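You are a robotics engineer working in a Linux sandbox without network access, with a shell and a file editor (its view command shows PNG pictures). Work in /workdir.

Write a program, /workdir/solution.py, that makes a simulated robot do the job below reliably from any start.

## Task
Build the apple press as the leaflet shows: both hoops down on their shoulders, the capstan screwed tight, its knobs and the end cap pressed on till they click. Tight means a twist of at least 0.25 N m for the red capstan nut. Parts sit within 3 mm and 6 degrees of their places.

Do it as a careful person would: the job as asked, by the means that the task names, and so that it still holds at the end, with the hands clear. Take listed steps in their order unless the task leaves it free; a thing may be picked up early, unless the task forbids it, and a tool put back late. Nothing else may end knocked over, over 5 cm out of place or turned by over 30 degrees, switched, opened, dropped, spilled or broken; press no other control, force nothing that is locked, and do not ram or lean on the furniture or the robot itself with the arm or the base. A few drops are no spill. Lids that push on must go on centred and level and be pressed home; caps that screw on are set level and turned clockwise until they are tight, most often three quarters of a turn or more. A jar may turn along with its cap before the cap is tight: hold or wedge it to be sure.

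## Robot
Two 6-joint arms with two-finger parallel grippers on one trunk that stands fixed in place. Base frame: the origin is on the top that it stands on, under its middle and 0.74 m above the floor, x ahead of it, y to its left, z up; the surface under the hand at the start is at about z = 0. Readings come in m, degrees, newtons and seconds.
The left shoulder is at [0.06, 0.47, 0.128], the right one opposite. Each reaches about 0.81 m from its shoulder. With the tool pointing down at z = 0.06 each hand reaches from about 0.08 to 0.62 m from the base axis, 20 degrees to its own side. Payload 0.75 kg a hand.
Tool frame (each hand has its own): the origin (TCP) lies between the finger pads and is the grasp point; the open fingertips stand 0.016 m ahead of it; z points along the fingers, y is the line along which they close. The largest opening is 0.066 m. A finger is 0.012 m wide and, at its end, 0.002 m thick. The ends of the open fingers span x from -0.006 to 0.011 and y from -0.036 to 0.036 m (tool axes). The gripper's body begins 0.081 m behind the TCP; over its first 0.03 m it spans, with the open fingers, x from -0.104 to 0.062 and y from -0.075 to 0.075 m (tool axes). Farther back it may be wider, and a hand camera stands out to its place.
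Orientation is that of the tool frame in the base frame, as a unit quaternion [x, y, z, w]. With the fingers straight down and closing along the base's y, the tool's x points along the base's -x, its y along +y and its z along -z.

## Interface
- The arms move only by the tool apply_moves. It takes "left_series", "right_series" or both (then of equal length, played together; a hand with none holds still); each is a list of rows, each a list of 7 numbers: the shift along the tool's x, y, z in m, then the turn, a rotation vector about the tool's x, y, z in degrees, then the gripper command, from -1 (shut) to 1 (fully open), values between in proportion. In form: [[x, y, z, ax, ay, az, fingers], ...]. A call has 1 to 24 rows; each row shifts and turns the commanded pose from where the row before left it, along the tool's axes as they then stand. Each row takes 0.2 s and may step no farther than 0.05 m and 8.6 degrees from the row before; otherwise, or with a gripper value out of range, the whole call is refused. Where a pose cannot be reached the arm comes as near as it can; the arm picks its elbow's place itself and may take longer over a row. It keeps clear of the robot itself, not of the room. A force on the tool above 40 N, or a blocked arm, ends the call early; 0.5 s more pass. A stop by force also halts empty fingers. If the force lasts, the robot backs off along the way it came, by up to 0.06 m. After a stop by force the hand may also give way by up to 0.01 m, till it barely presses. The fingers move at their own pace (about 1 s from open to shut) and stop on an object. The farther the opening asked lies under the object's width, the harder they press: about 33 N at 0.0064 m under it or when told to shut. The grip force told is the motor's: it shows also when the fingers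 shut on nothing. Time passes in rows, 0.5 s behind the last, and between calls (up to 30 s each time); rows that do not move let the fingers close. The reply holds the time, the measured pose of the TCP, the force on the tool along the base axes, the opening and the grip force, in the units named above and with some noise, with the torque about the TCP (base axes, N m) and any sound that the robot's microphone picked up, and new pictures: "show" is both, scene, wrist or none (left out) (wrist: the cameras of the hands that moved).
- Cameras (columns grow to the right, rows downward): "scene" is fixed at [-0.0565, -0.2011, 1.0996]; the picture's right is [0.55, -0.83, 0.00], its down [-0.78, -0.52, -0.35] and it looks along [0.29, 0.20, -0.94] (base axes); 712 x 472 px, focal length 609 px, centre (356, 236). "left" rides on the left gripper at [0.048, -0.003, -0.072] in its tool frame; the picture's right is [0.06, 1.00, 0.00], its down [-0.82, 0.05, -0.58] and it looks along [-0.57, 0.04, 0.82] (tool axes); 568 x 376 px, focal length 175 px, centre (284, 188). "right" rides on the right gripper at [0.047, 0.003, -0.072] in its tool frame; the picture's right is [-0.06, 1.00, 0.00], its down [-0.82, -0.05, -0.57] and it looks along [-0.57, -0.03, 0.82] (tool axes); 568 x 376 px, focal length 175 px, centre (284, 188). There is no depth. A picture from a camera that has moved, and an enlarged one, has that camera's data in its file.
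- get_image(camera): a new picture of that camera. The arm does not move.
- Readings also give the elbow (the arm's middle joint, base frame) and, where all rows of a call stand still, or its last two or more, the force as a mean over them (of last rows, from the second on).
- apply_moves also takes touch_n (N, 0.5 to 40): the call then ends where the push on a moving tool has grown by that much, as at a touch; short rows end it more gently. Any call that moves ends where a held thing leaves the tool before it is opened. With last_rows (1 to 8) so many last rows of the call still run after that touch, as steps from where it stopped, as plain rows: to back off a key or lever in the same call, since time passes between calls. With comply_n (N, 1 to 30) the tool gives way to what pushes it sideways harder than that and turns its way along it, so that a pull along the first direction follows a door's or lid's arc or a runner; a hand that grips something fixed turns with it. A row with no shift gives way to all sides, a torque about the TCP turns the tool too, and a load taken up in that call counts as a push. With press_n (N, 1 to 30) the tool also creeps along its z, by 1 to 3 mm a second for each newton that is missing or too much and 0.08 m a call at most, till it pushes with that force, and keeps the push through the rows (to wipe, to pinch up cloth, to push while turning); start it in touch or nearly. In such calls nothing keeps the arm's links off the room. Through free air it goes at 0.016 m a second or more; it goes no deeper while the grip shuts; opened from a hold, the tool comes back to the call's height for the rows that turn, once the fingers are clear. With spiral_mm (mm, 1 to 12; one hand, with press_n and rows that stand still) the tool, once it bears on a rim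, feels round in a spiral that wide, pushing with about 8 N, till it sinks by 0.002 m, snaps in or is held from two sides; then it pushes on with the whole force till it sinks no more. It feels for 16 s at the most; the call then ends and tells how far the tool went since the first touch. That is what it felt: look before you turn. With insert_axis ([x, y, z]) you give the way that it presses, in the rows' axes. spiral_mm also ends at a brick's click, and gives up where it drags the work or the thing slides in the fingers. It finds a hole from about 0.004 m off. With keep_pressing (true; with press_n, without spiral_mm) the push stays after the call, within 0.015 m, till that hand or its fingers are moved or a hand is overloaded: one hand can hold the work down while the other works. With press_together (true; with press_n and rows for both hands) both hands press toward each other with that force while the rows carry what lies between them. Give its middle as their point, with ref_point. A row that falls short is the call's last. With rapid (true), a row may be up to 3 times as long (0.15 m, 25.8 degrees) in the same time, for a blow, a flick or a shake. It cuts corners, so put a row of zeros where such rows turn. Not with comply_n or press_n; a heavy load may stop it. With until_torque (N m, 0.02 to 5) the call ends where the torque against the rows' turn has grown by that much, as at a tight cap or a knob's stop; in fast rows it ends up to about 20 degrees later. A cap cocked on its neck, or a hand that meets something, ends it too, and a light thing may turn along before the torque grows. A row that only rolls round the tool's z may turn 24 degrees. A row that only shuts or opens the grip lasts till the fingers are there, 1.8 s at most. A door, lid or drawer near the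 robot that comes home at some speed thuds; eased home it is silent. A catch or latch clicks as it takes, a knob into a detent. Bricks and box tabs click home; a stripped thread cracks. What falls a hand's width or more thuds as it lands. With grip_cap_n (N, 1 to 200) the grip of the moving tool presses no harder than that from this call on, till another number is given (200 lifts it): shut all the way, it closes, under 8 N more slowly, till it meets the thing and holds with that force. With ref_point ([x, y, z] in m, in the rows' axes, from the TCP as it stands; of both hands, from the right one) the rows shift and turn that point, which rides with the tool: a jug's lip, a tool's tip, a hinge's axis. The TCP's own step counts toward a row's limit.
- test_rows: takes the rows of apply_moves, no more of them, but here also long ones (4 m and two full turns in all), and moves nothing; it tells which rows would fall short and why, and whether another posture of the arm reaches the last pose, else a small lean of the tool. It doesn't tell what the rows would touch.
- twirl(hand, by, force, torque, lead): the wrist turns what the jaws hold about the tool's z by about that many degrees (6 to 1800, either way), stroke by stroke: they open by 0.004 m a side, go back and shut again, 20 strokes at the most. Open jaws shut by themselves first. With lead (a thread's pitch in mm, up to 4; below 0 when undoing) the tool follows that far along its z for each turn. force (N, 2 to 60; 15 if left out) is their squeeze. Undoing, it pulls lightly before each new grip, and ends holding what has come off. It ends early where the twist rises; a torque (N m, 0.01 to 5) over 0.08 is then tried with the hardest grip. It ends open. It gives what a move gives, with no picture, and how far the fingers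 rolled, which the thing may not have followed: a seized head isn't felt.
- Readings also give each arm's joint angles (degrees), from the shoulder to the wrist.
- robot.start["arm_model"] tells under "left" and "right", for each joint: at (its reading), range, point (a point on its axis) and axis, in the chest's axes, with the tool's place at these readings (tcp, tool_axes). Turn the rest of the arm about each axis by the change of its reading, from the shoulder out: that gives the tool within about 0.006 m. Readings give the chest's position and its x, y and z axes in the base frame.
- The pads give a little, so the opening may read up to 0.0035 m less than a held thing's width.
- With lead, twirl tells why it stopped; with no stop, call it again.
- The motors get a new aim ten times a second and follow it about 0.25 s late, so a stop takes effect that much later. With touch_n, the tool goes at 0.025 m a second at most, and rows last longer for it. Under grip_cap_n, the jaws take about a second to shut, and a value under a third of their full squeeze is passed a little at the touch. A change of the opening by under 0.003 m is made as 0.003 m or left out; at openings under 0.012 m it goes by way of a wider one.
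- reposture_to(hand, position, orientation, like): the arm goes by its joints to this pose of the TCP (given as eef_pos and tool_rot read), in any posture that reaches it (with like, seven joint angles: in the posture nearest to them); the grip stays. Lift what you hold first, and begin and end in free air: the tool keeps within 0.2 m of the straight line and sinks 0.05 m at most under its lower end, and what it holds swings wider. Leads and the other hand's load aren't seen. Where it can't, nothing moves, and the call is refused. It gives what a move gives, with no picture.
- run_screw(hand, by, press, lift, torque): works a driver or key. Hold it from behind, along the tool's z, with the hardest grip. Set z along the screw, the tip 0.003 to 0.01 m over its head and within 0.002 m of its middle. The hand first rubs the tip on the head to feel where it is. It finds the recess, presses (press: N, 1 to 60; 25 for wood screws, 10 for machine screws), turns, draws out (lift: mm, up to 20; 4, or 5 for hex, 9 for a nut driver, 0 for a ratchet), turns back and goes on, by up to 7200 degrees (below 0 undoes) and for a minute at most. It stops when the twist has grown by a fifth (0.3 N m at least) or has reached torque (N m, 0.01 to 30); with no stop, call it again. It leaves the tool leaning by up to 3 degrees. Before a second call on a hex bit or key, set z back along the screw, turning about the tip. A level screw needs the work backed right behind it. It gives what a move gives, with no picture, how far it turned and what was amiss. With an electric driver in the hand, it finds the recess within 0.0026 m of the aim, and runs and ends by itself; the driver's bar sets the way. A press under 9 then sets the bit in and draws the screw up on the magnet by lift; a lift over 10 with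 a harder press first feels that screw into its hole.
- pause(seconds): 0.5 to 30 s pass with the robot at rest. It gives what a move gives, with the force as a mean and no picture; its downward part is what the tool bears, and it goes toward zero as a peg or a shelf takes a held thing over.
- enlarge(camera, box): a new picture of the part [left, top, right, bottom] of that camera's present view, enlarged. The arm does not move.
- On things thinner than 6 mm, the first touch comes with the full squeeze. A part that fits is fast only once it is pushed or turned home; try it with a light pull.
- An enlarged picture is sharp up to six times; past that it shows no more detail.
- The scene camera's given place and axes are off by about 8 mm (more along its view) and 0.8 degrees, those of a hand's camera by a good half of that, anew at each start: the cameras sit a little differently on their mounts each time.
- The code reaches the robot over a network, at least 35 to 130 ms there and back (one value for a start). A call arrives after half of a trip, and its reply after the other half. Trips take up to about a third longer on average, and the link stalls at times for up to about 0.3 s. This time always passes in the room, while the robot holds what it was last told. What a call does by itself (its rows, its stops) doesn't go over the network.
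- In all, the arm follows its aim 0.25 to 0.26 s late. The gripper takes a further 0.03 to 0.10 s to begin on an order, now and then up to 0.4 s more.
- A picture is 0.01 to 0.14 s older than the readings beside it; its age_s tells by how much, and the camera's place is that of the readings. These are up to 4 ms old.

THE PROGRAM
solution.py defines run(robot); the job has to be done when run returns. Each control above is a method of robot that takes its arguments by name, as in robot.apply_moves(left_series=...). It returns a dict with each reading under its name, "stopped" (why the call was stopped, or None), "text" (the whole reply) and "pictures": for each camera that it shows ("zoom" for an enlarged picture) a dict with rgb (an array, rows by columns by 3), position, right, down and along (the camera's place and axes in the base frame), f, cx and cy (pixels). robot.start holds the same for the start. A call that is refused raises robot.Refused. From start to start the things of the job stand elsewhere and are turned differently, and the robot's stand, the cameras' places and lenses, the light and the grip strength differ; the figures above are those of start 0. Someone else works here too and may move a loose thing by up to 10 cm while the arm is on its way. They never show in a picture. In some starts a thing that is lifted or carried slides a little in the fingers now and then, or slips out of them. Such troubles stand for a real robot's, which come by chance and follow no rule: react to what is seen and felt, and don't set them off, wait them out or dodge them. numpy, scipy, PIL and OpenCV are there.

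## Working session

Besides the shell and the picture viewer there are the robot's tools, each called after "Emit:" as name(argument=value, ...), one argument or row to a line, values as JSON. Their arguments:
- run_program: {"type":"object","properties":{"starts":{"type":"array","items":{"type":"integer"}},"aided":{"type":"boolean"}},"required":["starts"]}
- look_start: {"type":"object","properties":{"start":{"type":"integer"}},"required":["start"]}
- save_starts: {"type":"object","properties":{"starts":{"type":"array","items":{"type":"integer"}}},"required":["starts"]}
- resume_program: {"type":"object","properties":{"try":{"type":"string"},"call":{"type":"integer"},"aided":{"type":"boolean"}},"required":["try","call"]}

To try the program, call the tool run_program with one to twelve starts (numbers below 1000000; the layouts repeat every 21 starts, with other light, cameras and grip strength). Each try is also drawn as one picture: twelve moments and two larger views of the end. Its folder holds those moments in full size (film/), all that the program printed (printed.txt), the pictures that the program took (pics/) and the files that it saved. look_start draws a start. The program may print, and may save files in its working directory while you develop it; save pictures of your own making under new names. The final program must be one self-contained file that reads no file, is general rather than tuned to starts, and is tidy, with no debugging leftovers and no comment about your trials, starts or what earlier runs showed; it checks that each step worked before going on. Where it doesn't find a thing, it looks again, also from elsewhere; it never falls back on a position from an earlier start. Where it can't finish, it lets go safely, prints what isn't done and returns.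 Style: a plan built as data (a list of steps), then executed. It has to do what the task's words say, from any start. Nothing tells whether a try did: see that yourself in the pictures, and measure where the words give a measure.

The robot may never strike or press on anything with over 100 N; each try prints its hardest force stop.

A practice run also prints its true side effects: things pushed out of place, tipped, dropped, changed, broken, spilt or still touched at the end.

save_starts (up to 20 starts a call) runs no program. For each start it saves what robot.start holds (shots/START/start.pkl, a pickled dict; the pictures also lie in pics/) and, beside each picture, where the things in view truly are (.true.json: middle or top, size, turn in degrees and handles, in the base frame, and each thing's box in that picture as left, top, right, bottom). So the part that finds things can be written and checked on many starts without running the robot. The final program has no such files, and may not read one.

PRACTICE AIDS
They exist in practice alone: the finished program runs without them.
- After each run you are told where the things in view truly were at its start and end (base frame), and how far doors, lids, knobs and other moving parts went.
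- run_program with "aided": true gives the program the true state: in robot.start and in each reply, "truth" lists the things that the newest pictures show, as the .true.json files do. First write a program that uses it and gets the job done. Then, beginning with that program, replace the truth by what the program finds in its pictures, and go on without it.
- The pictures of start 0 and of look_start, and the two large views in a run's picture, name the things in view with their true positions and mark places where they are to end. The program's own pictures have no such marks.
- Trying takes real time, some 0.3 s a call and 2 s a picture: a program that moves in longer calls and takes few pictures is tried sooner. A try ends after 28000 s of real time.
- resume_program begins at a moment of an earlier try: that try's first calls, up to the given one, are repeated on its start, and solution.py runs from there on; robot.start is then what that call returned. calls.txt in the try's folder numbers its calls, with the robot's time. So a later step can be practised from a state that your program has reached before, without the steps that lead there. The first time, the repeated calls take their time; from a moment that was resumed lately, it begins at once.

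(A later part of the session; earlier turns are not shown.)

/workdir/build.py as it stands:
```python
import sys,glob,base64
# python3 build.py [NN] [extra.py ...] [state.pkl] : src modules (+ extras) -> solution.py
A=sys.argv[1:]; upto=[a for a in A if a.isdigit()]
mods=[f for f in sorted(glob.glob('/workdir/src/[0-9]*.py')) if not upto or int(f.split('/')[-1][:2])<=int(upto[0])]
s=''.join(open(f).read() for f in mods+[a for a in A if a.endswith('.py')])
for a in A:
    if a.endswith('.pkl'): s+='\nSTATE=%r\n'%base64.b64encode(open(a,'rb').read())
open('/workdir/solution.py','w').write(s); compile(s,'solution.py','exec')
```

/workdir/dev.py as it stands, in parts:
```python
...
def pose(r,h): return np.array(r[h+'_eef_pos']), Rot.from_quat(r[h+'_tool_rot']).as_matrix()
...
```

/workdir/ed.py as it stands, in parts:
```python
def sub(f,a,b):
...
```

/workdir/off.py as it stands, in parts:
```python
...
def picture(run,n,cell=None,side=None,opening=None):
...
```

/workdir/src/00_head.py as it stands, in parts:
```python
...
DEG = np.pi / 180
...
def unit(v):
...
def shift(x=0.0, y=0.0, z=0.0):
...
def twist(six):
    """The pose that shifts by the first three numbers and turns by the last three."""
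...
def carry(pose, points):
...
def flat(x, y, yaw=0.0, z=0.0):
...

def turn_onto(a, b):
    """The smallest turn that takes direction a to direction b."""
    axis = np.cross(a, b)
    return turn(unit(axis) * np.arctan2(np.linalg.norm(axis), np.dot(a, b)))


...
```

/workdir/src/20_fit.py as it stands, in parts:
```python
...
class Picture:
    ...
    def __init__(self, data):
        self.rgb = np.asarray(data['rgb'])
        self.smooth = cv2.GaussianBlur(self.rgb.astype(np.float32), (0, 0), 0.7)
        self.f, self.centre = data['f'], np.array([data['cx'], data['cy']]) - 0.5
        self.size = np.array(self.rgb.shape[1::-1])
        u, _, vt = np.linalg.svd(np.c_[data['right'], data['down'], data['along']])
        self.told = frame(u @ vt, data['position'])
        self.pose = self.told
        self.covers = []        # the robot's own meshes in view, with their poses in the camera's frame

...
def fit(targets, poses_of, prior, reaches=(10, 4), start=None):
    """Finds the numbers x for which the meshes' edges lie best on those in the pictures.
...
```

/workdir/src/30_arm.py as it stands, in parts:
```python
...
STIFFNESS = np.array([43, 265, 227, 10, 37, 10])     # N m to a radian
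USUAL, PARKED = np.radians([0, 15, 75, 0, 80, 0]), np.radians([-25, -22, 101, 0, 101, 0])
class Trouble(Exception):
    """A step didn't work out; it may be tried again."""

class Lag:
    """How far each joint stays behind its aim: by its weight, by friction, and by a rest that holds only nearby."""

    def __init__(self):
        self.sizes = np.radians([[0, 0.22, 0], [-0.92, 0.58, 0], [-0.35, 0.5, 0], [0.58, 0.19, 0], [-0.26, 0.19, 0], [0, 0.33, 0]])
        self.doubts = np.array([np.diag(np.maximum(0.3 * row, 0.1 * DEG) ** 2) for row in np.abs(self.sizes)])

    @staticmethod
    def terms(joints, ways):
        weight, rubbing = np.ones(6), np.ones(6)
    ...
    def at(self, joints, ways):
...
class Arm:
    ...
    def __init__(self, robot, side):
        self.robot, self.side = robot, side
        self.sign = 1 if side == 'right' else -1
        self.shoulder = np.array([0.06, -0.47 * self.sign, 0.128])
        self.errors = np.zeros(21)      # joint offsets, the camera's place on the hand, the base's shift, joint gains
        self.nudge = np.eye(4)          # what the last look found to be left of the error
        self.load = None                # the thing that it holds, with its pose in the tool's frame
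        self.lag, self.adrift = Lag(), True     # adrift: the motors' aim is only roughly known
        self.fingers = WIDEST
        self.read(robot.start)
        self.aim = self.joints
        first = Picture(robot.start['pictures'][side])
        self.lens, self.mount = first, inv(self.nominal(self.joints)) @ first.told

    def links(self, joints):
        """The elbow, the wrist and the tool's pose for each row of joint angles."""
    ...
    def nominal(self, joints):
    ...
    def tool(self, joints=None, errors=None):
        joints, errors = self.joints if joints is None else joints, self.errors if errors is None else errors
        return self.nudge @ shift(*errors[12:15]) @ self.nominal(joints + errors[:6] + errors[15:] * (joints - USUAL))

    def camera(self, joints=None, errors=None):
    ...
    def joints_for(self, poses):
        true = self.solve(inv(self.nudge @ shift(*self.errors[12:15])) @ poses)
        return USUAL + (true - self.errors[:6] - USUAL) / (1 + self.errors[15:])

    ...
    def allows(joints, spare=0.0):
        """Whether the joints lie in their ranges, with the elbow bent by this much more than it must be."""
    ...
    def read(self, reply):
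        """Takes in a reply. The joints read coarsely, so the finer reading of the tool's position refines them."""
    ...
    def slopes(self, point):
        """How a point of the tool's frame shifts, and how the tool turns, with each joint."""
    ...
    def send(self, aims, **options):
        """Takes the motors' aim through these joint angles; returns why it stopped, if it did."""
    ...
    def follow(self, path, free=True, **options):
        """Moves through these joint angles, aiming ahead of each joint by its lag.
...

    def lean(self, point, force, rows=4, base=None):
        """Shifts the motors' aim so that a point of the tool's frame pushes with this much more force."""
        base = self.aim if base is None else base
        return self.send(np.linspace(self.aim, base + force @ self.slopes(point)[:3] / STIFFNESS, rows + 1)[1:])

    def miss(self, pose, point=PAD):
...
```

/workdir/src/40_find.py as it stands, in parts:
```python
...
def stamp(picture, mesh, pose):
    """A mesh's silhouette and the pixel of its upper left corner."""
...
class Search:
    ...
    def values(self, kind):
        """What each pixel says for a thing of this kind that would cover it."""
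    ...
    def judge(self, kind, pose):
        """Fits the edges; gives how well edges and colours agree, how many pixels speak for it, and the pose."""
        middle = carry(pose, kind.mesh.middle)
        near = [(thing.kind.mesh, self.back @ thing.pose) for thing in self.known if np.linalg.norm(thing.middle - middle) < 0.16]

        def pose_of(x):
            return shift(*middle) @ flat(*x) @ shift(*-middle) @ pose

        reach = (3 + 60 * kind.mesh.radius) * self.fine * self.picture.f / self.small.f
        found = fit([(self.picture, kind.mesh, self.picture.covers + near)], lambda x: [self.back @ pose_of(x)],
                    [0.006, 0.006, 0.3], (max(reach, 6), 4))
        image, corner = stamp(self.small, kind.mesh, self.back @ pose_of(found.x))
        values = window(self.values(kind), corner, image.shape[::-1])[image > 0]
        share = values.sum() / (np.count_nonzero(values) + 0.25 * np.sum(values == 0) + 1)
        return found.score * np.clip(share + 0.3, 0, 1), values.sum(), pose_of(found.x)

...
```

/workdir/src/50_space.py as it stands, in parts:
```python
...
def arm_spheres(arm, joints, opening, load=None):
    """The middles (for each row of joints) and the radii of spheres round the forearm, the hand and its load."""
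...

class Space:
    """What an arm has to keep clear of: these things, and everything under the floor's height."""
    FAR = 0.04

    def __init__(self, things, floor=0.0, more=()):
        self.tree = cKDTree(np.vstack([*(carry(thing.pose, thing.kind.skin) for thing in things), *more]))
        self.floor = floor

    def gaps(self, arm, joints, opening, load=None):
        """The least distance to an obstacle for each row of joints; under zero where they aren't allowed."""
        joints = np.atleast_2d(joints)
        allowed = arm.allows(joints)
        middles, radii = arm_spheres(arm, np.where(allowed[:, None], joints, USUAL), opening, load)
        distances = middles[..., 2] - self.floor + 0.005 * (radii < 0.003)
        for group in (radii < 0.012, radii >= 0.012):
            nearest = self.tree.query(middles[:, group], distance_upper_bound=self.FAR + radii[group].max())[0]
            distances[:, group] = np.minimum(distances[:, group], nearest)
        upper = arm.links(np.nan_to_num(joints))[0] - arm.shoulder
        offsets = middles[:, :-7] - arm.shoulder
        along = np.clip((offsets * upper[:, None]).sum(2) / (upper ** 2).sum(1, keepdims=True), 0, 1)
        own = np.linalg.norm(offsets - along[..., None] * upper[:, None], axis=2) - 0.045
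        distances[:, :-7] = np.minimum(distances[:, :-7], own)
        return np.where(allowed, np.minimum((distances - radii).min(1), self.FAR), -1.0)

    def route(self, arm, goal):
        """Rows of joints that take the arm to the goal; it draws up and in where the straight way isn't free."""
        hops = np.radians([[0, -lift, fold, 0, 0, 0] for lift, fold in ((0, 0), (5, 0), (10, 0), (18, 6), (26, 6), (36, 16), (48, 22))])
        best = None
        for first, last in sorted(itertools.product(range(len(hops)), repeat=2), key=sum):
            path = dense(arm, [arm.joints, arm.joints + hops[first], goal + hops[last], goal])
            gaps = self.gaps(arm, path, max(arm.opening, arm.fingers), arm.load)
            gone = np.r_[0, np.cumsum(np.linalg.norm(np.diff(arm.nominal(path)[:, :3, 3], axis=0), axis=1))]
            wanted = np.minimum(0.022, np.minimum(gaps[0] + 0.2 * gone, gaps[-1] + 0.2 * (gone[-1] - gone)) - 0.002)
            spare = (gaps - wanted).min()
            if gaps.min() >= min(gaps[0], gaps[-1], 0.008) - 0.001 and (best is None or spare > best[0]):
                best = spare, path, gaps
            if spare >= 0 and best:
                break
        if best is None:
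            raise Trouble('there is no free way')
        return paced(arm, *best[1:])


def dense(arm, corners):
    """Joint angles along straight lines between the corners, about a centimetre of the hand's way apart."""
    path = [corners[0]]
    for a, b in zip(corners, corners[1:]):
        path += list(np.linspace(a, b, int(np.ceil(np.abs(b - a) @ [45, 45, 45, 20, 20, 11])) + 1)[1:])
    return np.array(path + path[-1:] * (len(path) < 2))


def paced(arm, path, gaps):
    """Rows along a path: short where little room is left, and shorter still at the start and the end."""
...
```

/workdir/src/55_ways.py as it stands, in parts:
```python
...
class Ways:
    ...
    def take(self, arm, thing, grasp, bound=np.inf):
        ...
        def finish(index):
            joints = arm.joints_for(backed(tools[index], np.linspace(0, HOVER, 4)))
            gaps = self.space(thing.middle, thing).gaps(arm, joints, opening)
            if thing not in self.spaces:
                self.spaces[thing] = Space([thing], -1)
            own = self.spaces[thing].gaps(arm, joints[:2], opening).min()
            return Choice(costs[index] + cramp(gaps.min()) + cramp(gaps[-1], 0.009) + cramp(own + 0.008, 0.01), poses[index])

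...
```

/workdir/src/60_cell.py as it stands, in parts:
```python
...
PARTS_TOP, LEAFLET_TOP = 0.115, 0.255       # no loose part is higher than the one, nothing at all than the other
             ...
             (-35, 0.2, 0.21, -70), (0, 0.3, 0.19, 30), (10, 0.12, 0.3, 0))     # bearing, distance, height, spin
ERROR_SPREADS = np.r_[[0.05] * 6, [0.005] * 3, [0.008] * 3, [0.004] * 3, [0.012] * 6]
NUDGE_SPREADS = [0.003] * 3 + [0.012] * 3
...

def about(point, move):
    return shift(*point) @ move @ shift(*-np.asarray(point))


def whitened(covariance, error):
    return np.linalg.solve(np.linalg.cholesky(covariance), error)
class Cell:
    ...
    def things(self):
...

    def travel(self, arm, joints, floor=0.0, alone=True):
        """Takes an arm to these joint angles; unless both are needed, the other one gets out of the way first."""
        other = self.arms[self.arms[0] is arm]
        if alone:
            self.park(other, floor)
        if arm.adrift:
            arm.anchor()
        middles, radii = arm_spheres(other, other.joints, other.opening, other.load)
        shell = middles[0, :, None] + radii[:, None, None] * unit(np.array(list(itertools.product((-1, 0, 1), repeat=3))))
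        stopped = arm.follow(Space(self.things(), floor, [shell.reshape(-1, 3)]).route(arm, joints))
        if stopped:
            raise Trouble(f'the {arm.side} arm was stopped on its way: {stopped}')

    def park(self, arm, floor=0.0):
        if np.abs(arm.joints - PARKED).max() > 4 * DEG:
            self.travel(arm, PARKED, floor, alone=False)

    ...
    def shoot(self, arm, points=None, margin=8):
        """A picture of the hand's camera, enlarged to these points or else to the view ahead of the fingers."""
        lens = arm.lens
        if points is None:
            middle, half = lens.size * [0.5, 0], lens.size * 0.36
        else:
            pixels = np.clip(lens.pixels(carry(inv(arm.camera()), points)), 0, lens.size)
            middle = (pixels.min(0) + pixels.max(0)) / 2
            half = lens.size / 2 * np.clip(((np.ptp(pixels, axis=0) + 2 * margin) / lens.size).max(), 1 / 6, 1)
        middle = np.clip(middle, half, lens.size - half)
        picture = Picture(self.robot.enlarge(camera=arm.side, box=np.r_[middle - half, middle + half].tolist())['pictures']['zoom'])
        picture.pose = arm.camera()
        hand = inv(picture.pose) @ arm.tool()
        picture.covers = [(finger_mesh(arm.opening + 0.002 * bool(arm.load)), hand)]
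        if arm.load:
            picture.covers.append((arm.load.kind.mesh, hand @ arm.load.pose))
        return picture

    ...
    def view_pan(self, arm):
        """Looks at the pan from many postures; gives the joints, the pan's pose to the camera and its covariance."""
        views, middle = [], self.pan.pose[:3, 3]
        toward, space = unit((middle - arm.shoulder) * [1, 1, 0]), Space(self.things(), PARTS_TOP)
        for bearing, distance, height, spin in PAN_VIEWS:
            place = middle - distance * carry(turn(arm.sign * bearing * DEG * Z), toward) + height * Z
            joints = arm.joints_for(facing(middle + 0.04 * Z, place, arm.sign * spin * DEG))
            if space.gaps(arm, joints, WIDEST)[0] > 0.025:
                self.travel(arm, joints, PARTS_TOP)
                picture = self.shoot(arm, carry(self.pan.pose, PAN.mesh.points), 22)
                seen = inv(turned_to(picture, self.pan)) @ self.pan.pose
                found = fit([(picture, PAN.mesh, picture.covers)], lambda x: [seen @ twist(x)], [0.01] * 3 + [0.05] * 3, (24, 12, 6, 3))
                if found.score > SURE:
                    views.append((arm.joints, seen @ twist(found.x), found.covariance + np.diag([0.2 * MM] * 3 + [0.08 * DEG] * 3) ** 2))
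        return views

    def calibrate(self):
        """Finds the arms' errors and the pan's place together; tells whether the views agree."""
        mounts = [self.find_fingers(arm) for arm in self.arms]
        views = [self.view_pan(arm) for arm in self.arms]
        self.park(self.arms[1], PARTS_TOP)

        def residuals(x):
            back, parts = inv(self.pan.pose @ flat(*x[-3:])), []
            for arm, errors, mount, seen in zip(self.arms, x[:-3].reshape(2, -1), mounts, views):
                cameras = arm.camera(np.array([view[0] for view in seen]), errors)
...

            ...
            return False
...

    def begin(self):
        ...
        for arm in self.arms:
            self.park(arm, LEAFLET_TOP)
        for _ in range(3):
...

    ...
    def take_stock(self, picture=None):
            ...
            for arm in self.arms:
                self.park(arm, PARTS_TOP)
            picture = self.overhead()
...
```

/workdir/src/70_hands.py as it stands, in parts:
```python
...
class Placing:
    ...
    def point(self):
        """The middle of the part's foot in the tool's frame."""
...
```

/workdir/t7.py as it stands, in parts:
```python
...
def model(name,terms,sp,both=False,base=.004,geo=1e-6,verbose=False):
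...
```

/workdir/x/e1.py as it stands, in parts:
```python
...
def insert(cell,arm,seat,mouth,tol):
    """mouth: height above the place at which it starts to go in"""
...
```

```bash
cd /workdir && cat > t8.py <<'E'
from t7 import *
EL=[.005,.005,.03,.03,.03]
for both in (False,True):
    model('sin',lambda q,t,e:e[:6]*np.sin(q)+e[6:]*np.cos(q),[.012]*12,both,verbose=both)
    model('sin.02',lambda q,t,e:e[:6]*np.sin(q)+e[6:]*np.cos(q),[.02]*12,both)
    model('sin.008',lambda q,t,e:e[:6]*np.sin(q)+e[6:]*np.cos(q),[.008]*12,both)
    model('sin+el',lambda q,t,e:e[:6]*np.sin(q)+e[6:12]*np.cos(q)+t*np.r_[0,e[12:]],[.012]*12+EL,both,verbose=both)
    model('sin nobase',lambda q,t,e:e[:6]*np.sin(q)+e[6:]*np.cos(q),[.012]*12,both,base=.001)
E
time python3 t8.py
```

```text
sin 255 0.9 2.4 -0.1 3.7 0.8 2.3 pan 2.0 @346,-23 | -3.6 @353,64 | -0.8 -2.5 1.7 -0.7 0.6 0.4 -3.4 -3.6 pan 3.3 @356,22 | -1.6 @353,61
sin.02 224 1.0 2.6 0.1 3.8 0.9 2.7 pan 2.2 @346,-23 | -4.0 @353,64 | -0.7 -2.6 1.9 -0.6 0.9 0.6 -3.3 -3.4 pan 3.6 @356,23 | -2.0 @353,61
sin.008 304 0.8 2.2 -0.3 3.5 0.7 1.8 pan 1.8 @346,-23 | -3.5 @353,63 | -1.1 -2.4 1.4 -0.8 0.3 0.1 -3.5 -3.7 pan 2.9 @356,22 | -1.5 @354,61
sin+el 223 1.4 2.4 0.4 3.7 1.5 2.4 pan 1.7 @346,-23 | -3.9 @353,64 | -0.6 -2.9 2.2 -0.6 1.1 0.8 -3.9 -3.9 pan 3.1 @356,23 | -2.2 @354,61
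sin nobase 273 0.8 2.9 -0.4 4.3 0.7 1.7 pan 1.7 @346,-23 | -3.3 @353,63 | -0.7 -2.7 1.9 -0.6 0.8 0.6 -3.5 -3.5 pan 3.6 @356,23 | -1.3 @353,61
     0 [ 1.96  0.21 -0.44 -5.2  -1.5   1.13] [-0.26 -2.71 -1.32] [ 0. -0.] [ 0.3   0.23  0.55 -0.15 -0.41 -0.    0.19 -0.06  0.05 -0.19  0.06 -0.06]
     1 [-0.    0.09  0.18 -0.87  0.78 -1.45] [0.27 2.79 0.73] [-0.  0.] [-0.23 -0.18 -0.08 -0.36  0.01 -0.11  0.01 -0.15  0.55  0.24  0.54 -0.07]
     0 [ 2.24 -1.43 -1.72 -5.35 -1.4  -1.59] [-0.68  0.09 -1.42] [0. 0.] [ 0.27 -0.45  1.51 -0.68 -0.43 -0.19  0.27  1.53  0.75 -0.01  1.48 -0.37]
     1 [-2.27 -0.09 -0.39  4.74  1.33  0.61] [0.59 0.13 0.79] [-0.  0.] [ 0.4   0.17  0.24  0.02  0.41 -0.04  0.22  0.03 -0.02 -0.07  0.18 -0.13]
     0 [-1.29 -0.86 -1.16  3.33  2.   -2.98] [ 0.14  3.53 -1.99] [0. 0.] [ 0.14 -0.01  0.23 -0.16  1.03 -0.   -0.09  1.34  0.16  0.22  0.83 -0.21]
     1 [ 1.03 -1.02  0.16  0.96  0.05  1.98] [-0.25 -3.33  0.12] [0. 0.] [-0.67 -0.21 -0.27 -0.23 -0.48 -0.14 -0.21  0.81  0.26  0.47 -0.   -0.03]
     0 [-0.94 -1.16 -0.69  2.12  2.65  2.78] [ 0.37 -2.56 -0.51] [-0.  0.] [-0.17 -0.13  1.   -0.24 -0.28 -0.2  -0.17  0.64  0.48  0.44  0.86 -0.16]
     1 [ 1.08  0.28  0.51 -3.89  0.06 -1.07] [-0.21  2.48  0.29] [-0. -0.] [ 0.44 -0.4   0.07 -0.12  0.05 -0.15  0.42 -0.05  0.45 -0.2   0.21  0.14]
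sin 472 0.3 0.6 -1.2 1.3 0.0 1.3 pan 0.6 @347,-24 | -0.4 @354,62 | -1.0 -0.3 0.1 -0.3 -0.5 -0.3 -2.1 -3.0 pan 1.0 @358,21 | -0.2 @354,61
sin.02 442 0.3 0.7 -1.2 1.4 0.0 1.4 pan 0.6 @347,-24 | -0.2 @353,63 | -0.9 -0.2 0.0 -0.3 -0.5 -0.3 -1.9 -2.9 pan 1.0 @358,21 | -0.2 @353,61
sin.008 519 0.3 0.6 -1.3 1.3 0.0 1.2 pan 0.6 @347,-24 | -0.6 @354,62 | -1.1 -0.4 0.3 -0.4 -0.5 -0.3 -2.2 -3.0 pan 0.9 @358,21 | -0.3 @354,61
     0 [ 2.03 -0.07  0.17 -5.3  -1.77  1.19] [-0.25 -2.22 -0.53] [ 0. -0.] [ 0.14 -0.13  0.41  0.81 -0.22 -0.04  0.22 -0.09 -0.01 -0.06 -0.03 -0.15  0.06 -0.1   1.75  0.34 -0.11]
     1 [ 0.07  0.68  0.14 -0.83  0.29 -1.44] [0.25 2.27 2.17] [0. 0.] [-0.4   0.15 -0.18  0.05  0.47 -0.1   0.27 -0.24  0.32  0.19  0.18 -0.09 -0.03 -0.02  0.85  0.84  0.01]
     0 [ 2.32 -1.75 -2.23 -5.49 -1.4  -1.59] [-0.68 -0.36 -1.02] [-0.  0.] [ 0.2  -0.6   1.42  0.48 -0.3  -0.26  0.18  1.49  0.6   0.19  1.17 -0.42  0.06  0.17  2.2   0.12  0.02]
     1 [-2.27 -0.36 -0.52  4.73  1.26  0.61] [0.6  0.58 0.86] [-0.  0.] [ 0.4  -0.03  0.16  0.22  0.5  -0.05  0.25 -0.03 -0.06 -0.06  0.13 -0.14  0.05  0.07  0.48  0.11  0.29]
     0 [-1.22 -1.41 -0.85  3.28  1.8  -2.98] [ 0.15  3.04 -0.46] [-0.  0.] [ 0.06 -0.42  0.1   0.88  1.13 -0.   -0.04  1.28  0.02  0.28  0.56 -0.18  0.1   0.02  2.01  0.5   0.77]
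     1 [ 1.13 -1.    0.32  0.85  0.07  2.01] [-0.25 -2.83 -0.28] [0. 0.] [-0.7  -0.03 -0.31  0.34 -0.44 -0.17 -0.39  0.81  0.31  0.61  0.08 -0.09 -0.03  0.    0.98 -0.26 -0.68]
     0 [-0.97 -1.45 -1.09  2.1   2.65  2.78] [ 0.38 -2.24 -0.17] [-0.  0.] [-0.17 -0.37  0.93  0.24 -0.23 -0.22 -0.14  0.67  0.4   0.46  0.69 -0.17  0.05  0.12  0.93  0.05 -0.3 ]
     1 [ 1.08  0.95 -0.03 -3.85 -0.29 -1.02] [-0.23  2.13  1.51] [-0. -0.] [ 0.36 -0.03  0.   -0.06  0.38 -0.14  0.66 -0.29  0.25 -0.26  0.06  0.09 -0.04  0.09  0.35  0.66  0.36]
sin+el 417 0.3 0.4 -1.2 1.2 0.1 1.1 pan 0.6 @347,-23 | -0.4 @353,63 | -0.8 -0.6 0.6 -0.4 -0.2 -0.1 -2.1 -2.8 pan 0.9 @358,21 | -0.2 @354,61
sin nobase 498 0.3 0.8 -1.3 1.6 0.1 1.1 pan 0.5 @347,-23 | -0.3 @354,62 | -0.9 -0.3 0.1 -0.3 -0.5 -0.3 -2.1 -2.9 pan 1.0 @359,21 | -0.2 @353,61
real	0m18.535s
user	0m18.365s
sys	0m0.099s
```

```bash
cd /workdir && cat t_ways.py; python3 - <<'E'
import json,glob,numpy as np
R={}
for s in range(20):
    for f in glob.glob(f'shots/{s}/pics/*scene*.true.json')+glob.glob(f'shots/{s}/*scene*.true.json'):
        d=json.load(open(f)); d=d if isinstance(d,list) else d.get('things',d)
        for t in d: R.setdefault(t['name'],[]).append(t.get('centre',t.get('top')))
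for k,v in R.items(): v=np.array(v); print(k,len(v),v.min(0),v.max(0))
print(d[0])
E
ls shots/0 shots/0/pics; grep -n -B12 -A6 'left the tool' runs/017_start5/log.txt | cut -c1-260
```

```text
from cal import *
import json,sys
def truth_things(s):
    T=json.load(open(f'shots/{s}/pics/000_scene.true.json')); T=T if isinstance(T,list) else T['things']
    names={'black':BLACK_HOOP,'brass':WASHER,'capstan':CAPSTAN,'beech':BLOCK,'silver':SILVER_HOOP,'drain':DRAIN,'wooden':PRESS_PLATE}
    out=[]
    for t in T:
        P=flat(*t['centre'][:2],(t['yaw']+90)*DEG,t['foot_top_z'][0])
        if 'pan' in t['name']: pan=Thing(PAN,P@shift(.0105))
        elif 'stave' in t['name']: out.append(Thing(STAVE,P@shift(-.0095) if t['tilt']<5 else P@STAVE.rests[1]))
        else: out+=[Thing(k,P) for n,k in names.items() if n in t['name']]
    x,y=pan.pose[:2,3]
    return pan,[Thing(STAND,np.eye(4)),Thing(LEAFLET,flat(x+.215,y-.02)),pan],out
def pocket(pan,k): return Seat(pan,np.array([turn(k*45*DEG*Z)@shift(BASKET*MM,0,FLOOR*MM)]),0.03,0.008,((0,0,0),(0.035,0,0.005),(0,0,0.085)))
if __name__=='__main__':
  for s in map(int,sys.argv[1:]):
    st=pickle.load(open(f'shots/{s}/start.pkl','rb')); arms=[Arm(Rb(st),h) for h in('left','right')]
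    pan,fixed,loose=truth_things(s); built=[]; t0=time.time(); print(s,pan.pose[:2,3],end=' ')
    def do(kind,seat,tag):
        things=[t for t in loose if t.kind is kind]
        if not things: return
        W=Ways(fixed+built+loose); B=W.across(arms,things,seat)
        if B:
            t=min(B,key=lambda t:B[t][0]); c,a,g,p=B[t]; put=W.put(a,seat,kind,g,but=t); gi=[i for i,u in enumerate(kind.grasps) if u is g][0]
            print(f'{tag}:{a.side[0]}{"w" if gi>=26 else ""}{LEANS[gi%13]/DEG:.0f} c{c:.1f}'+(f' d{put.drop*1000:.0f}' if put.drop else ''),end=' | ')
        else:
            t=things[0]; c=min((W.put(a,seat,kind,g).cost+g.penalty,a.side) for a in arms for g in kind.grasps); print(f'{tag}:RELAY {c[1][0]}{c[0]:.1f}',end=' | ')
        loose.remove(t); built.append(Thing(kind,pan.pose@seat.poses[0]))
    def stack(kind,z,drop): return Seat(pan,shift(z=z*MM)@kind.twins,(SPINDLE_TOP+12-z)*MM,drop*MM)
    do(DRAIN,stack(DRAIN,25,90),'drain')
    full=[Thing(STAVE,pan.pose@pocket(pan,k).poses[0]) for k in range(8)]; hard=[]
    for k in range(8):
        W=Ways(fixed+built+full[:k]+full[k+1:]); b=np.inf
        for g in sorted(STAVE.grasps,key=lambda g:g.penalty): b=min(b,W.put(arms[0],pocket(pan,k),STAVE,g,b-g.penalty).cost+g.penalty)
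        hard.append(b)
    for k in np.argsort(hard)[::-1]: do(STAVE,pocket(pan,k),'%d'%(wrap(yaw_of(pan.pose)+k*45*DEG)/DEG))
    do(BLACK_HOOP,Seat(pan,shift(z=.1)@BLACK_HOOP.twins,.084,0.02),'black'); built[-1].pose[2,3]=.0553
    do(SILVER_HOOP,Seat(pan,shift(z=.0973)@SILVER_HOOP.twins,.087,0.025),'silver')
    do(PRESS_PLATE,stack(PRESS_PLATE,43,80),'plate'); do(BLOCK,stack(BLOCK,71,60),'b1'); do(BLOCK,stack(BLOCK,99,30),'b2'); do(WASHER,stack(WASHER,127,30),'washer')
    print('%.0f s'%(time.time()-t0))
red press pan 20 [ 0.245 -0.057  0.086] [0.406 0.082 0.086]
oak stave 158 [-0.051 -0.143  0.016] [0.58  0.512 0.057]
steel drain plate 20 [ 0.095 -0.272  0.009] [0.477 0.091 0.009]
black hoop 20 [ 0.11  -0.459  0.009] [ 0.352 -0.239  0.009]
silver hoop 20 [0.383 0.178 0.007] [0.601 0.503 0.007]
wooden press plate 20 [ 0.164 -0.277  0.014] [0.502 0.034 0.014]
round beech block 40 [ 0.033 -0.154  0.014] [0.616 0.442 0.014]
brass thrust washer 20 [ 0.095 -0.403  0.005] [0.511 0.2   0.005]
red capstan nut 2 [ 0.491 -0.287  0.016] [ 0.501 -0.22   0.016]
{'name': 'red press pan', 'centre': [0.342, -0.041, 0.086], 'size': [0.184, 0.205, 0.172], 'yaw': -90.0, 'tilt': 0, 'foot_top_z': [0.0, 0.172], 'box': [386, 173, 483, 266]}
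shots/0:
pics
start.pkl

shots/0/pics:
000_left.json
000_left.png
000_left.true.json
000_right.json
000_right.png
000_right.true.json
000_scene.json
000_scene.png
000_scene.true.json
122-130 233s sight drain plate 0.79 tool moved [-0.41  0.52  6.31] [-1.14 -0.29 -0.02] thing [ 0.41 -0.53] 0.0
123-131 235s   apply l n=6  p=[130.8 -79.2  43.2] F=[ 0.1  1.8 -0.7] T=[-0.07  0.   -0.01] o=39.9 
124-131 235s     miss [ 0.22 -2.16  2.75] q [-0.02 -0.14 -0.27  0.07 -0.23 -0.04] at [84. 45. 56. -2. 78. 20.]
125-132 237s   apply l n=4  p=[130.2 -81.5  44.9] F=[ 0.2 -6.   0.3] T=[ 0.05 -0.05  0.04] o=39.9 
126-132 237s     miss [0.78 0.14 1.11] q [-0.   -0.12  0.01 -0.22  0.04  0.16] at [84. 45. 56. -2. 78. 20.]
127-133 240s   apply l n=9 {'touch_n': 20} p=[130.8 -80.7  20. ] F=[-2.   6.3 -0.7] T=[-0.06 -0.02  0.02] o=39.9 
128-133 240s     miss [ 0.01 -0.52 -1.13] q [ 0.05 -0.04  0.31 -0.11 -0.55 -0.04] at [83. 46. 58. -2. 74. 20.]
129-134 241s   apply l n=1  p=[130.9 -82.   19.7] F=[-0.13 -1.12  1.32] T=[ 0.2  -0.11  0.02] o=25.0 
130-135 243s   apply l n=9  p=[130.8 -79.5  47.5] F=[ 0.1 -0.3 -2.6] T=[-0.06 -0.01  0.04] o=25.0 
131-135 243s     miss [ 0.41 -2.65  7.25] q [-0.04 -0.32 -0.82  0.09  0.35  0.01] at [84. 45. 55. -2. 79. 20.]
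132-135 243s ===== has drain
133-136 243s gauge drain plate 0.69 [-0.25  0.13 -0.14][-0.27 -0.1   0.  ]
134:137 246s   apply l n=19  p=[262.5 -31.3 176.2] F=[ 0.1 -0.3 -2.1] T=[-0.05 -0.06 -0.03] o=0.0 stopped in row 7 (left hand): the held thing left the tool; the commanded pose is now the measured one
135-137 246s     miss [95.95 82.04 32.43] q [-13.8   -1.73  -3.42   0.04   9.5    1.18] at [69. 34. 50. -2. 89. 21.]
136-137 246s Traceback (most recent call last):
137-  File "solution.py", line 1599, in run
138-    experiment(opening(robot))
139-    ~~~~~~~~~~^^^^^^^^^^^^^^^^
140-  File "solution.py", line 1631, in experiment
141-    seat=stack(cell.pan,DRAIN,25,90); arm=fetch(cell,DRAIN,seat); save(cell,'has drain'); insert(cell,arm,seat,(SPINDLE_TOP-25)*MM,1); save(cell,'drain on')
142-                                                                                          ~~~~~~^^^^^^^^^^^^^^^^^^^^^^^^^^^^^^^^^^^^^
143-  File "solution.py", line 1608, in insert
144-    ch=present(cell,arm,seat); kind=arm.load.kind; foot=np.array([.0095,0,0])*(kind is STAVE)
145-  File "solution.py", line 1497, in present
146-    cell.travel(arm, arm.joints_for(entry(choice.door)))
147-    ~~~~~~~~~~~^^^^^^^^^^^^^^^^^^^^^^^^^^^^^^^^^^^^^^^^^
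148-  File "solution.py", line 1184, in travel
149-    raise Trouble(f'the {arm.side} arm was stopped on its way: {stopped}')
150:<run_path>.Trouble: the left arm was stopped on its way: stopped in row 7 (left hand): the held thing left the tool; the commanded pose is now the measured one
151-
152-137 246s cpu 54.946043114
```

```bash
cd /workdir && cat > /tmp/e.py <<'E'
import sys; sys.path.insert(0,'/workdir')
from ed import sub
# calibration model
sub('30_arm.py',"self.errors = np.zeros(21)      # joint offsets, the camera's place on the hand, the base's shift, joint gains",
 "self.errors = np.zeros(27)      # joint offsets, the camera's place on the hand, the base's shift, the joints' waves")
sub('30_arm.py',"self.nominal(joints + errors[:6] + errors[15:] * (joints - USUAL))","self.nominal(joints + misreading(joints, errors))")
sub('30_arm.py',"        return USUAL + (true - self.errors[:6] - USUAL) / (1 + self.errors[15:])",
 "        return true - misreading(true - misreading(true, self.errors), self.errors)")
sub('30_arm.py',"class Lag:\n",'''def misreading(joints, errors):
    """How far the joints truly stand from their readings."""
    return errors[:6] + errors[15:21] * np.sin(joints) + errors[21:] * np.cos(joints)


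class Lag:
''')
sub('60_cell.py',"[0.004] * 3, [0.012] * 6]","[0.004] * 3, [0.015] * 12]")
sub('30_arm.py','''    def lean(self, point, force, rows=4, base=None):
        """Shifts the motors' aim so that a point of the tool's frame pushes with this much more force."""
        base = self.aim if base is None else base
        return self.send(np.linspace(self.aim, base + force @ self.slopes(point)[:3] / STIFFNESS, rows + 1)[1:])
''','''    def lean(self, point, force, torque=(0, 0, 0), rows=4):
        """Aims the motors so that a point of the tool's frame pushes and twists that hard where it now stands."""
        offset = np.r_[force, torque] @ self.slopes(point) / STIFFNESS
        aim = self.joints + offset + self.lag.at(self.joints, np.clip(offset / (0.5 * DEG), -1, 1))
        return self.send([*np.linspace(self.aim, aim, rows + 1)[1:], aim, aim])
''')
# space
s=open('/workdir/src/50_space.py').read()
a=s.index('class Space:'); b=s.index('def dense(')
s=s[:a]+'''class Space:
    """What an arm has to keep clear of: the bench, these things and its own upper arm."""
    FAR = 0.04

    def __init__(self, things, more=(), floor=0.0):
        self.tree = cKDTree(np.vstack([*(carry(thing.pose, thing.kind.skin) for thing in things), *more]))
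        self.floor = floor

    def room(self, arm, joints, opening, load=None):
        """For each row of joints, the least distance to an obstacle and the height of the lowest point."""
        middles, radii = arm_spheres(arm, joints, opening, load)
        distances = middles[..., 2] - self.floor + 0.005 * (radii < 0.003)
        for group in (radii < 0.012, radii >= 0.012):
            nearest = self.tree.query(middles[:, group], distance_upper_bound=self.FAR + radii[group].max())[0]
            distances[:, group] = np.minimum(distances[:, group], nearest)
        upper = arm.links(joints)[0] - arm.shoulder
        offsets = middles[:, :-7] - arm.shoulder
        along = np.clip((offsets * upper[:, None]).sum(2) / (upper ** 2).sum(1, keepdims=True), 0, 1)
        own = np.linalg.norm(offsets - along[..., None] * upper[:, None], axis=2) - 0.045
        distances[:, :-7] = np.minimum(distances[:, :-7], own)
        return np.minimum((distances - radii).min(1), self.FAR), (middles[..., 2] - radii).min(1)

    def gaps(self, arm, joints, opening, load=None):
        """The least distance to an obstacle for each row of joints; under zero where they aren't allowed."""
        joints = np.atleast_2d(joints)
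        allowed = arm.allows(joints)
        return np.where(allowed, self.room(arm, np.where(allowed[:, None], joints, USUAL), opening, load)[0], -1.0)

    def route(self, arm, goal, height):
        """Rows of joints that take the arm to the goal; it draws up and in to get round things and over this height."""
        hops = np.radians([[0, -lift, fold, 0, 0, 0] for lift, fold in ((0, 0), (5, 0), (10, 0), (16, 4), (24, 6), (36, 16), (48, 22))])
        best = None
        for first, last in sorted(itertools.product(range(len(hops)), repeat=2), key=sum):
            corners = np.array([arm.joints, arm.joints + hops[first], goal + hops[last], goal])
            if not arm.allows(corners[1:], -6 * DEG).all():
                continue
            path = dense(corners)
            gaps, heights = self.room(arm, path, max(arm.opening, arm.fingers), arm.load)
            places = arm.nominal(path)[:, :3, 3]
            gone = np.r_[0, np.cumsum(np.linalg.norm(np.diff(places, axis=0), axis=1))]

            def surplus(values, level, slope):
                return (values - np.minimum(level, np.minimum(values[0] + slope * gone, values[-1] + slope * (gone[-1] - gone)))).min()

            spare = min(surplus(gaps, 0.024, 0.2) + 0.002, 0.2 * (surplus(heights, height, 0.6) + 0.008))
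            if surplus(gaps, 0.009, 0.05) > -0.002 and (best is None or spare > best[0]):
                best = spare, path, gaps
                if spare >= 0:
                    break
        if best is None:
            raise Trouble('there is no free way')
        return paced(arm, *best[1:])


'''+s[b:].replace('def dense(arm, corners)','def dense(corners)')
open('/workdir/src/50_space.py','w').write(s)
sub('55_ways.py',"Space([thing], -1)","Space([thing], floor=-1)")
sub('60_cell.py','''    def travel(self, arm, joints, floor=0.0, alone=True):''','''    def travel(self, arm, joints, alone=True):''')
sub('60_cell.py',"self.park(other, floor)","self.park(other)")
sub('60_cell.py',"        stopped = arm.follow(Space(self.things(), floor, [shell.reshape(-1, 3)]).route(arm, joints))",
"""        height = PARTS_TOP if self.pan else LEAFLET_TOP
        stopped = arm.follow(Space(self.things(), [shell.reshape(-1, 3)]).route(arm, joints, height))""")
sub('60_cell.py','''    def park(self, arm, floor=0.0):''','''    def park(self, arm):''')
sub('60_cell.py',"self.travel(arm, PARKED, floor, alone=False)","self.travel(arm, PARKED, alone=False)")
s=open('/workdir/src/60_cell.py').read()
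s=s.replace("Space(self.things(), PARTS_TOP)","Space(self.things(), floor=PARTS_TOP)").replace("joints, PARTS_TOP)","joints)").replace("self.park(self.arms[1], PARTS_TOP)","self.park(self.arms[1])").replace("self.park(arm, LEAFLET_TOP)","self.park(arm)").replace("self.park(arm, PARTS_TOP)","self.park(arm)")
open('/workdir/src/60_cell.py','w').write(s)
# finding: slack for the hand's camera
sub('20_fit.py',"        self.covers = []        # the robot's","        self.doubt = 1e-4       # how far off the camera's height may be\n        self.covers = []        # the robot's")
sub('40_find.py','''        def pose_of(x):
            return shift(*middle) @ flat(*x) @ shift(*-middle) @ pose

        reach = (3 + 60 * kind.mesh.radius) * self.fine * self.picture.f / self.small.f
        found = fit([(self.picture, kind.mesh, self.picture.covers + near)], lambda x: [self.back @ pose_of(x)],
                    [0.006, 0.006, 0.3], (max(reach, 6), 4))
        image, corner = stamp(self.small, kind.mesh, self.back @ pose_of(found.x))
''','''        ray, doubt = unit(middle - self.picture.pose[:3, 3]), self.picture.doubt

        def seen(x):
            return self.back @ about(middle, twist(np.r_[x[3] * ray, x[4:], 0]) @ flat(*x[:3])) @ pose

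        reach = (3 + 60 * kind.mesh.radius) * self.fine * self.picture.f / self.small.f
        found = fit([(self.picture, kind.mesh, self.picture.covers + near)], lambda x: [seen(x)],
                    [0.006, 0.006, 0.3, doubt, 5 * doubt, 5 * doubt], (max(reach, 6), 4))
        image, corner = stamp(self.small, kind.mesh, seen(found.x))
''')
sub('40_find.py',"values.sum(), pose_of(found.x)","values.sum(), about(middle, flat(*found.x[:3])) @ pose")
sub('60_cell.py','''def about(point, move):
    return shift(*point) @ move @ shift(*-np.asarray(point))


''','')
sub('00_head.py','''def turn_onto(a, b):''','''def about(point, move):
    return shift(*point) @ move @ shift(*-np.asarray(point))


def turn_onto(a, b):''')
sub('60_cell.py',"        picture.pose = arm.camera()\n","        picture.pose, picture.doubt = arm.camera(), 0.003\n")
E
python3 /tmp/e.py && grep -n "between(" src/* | head; python3 build.py
```

```text
src/00_head.py:91:def between(a, b, share):
```

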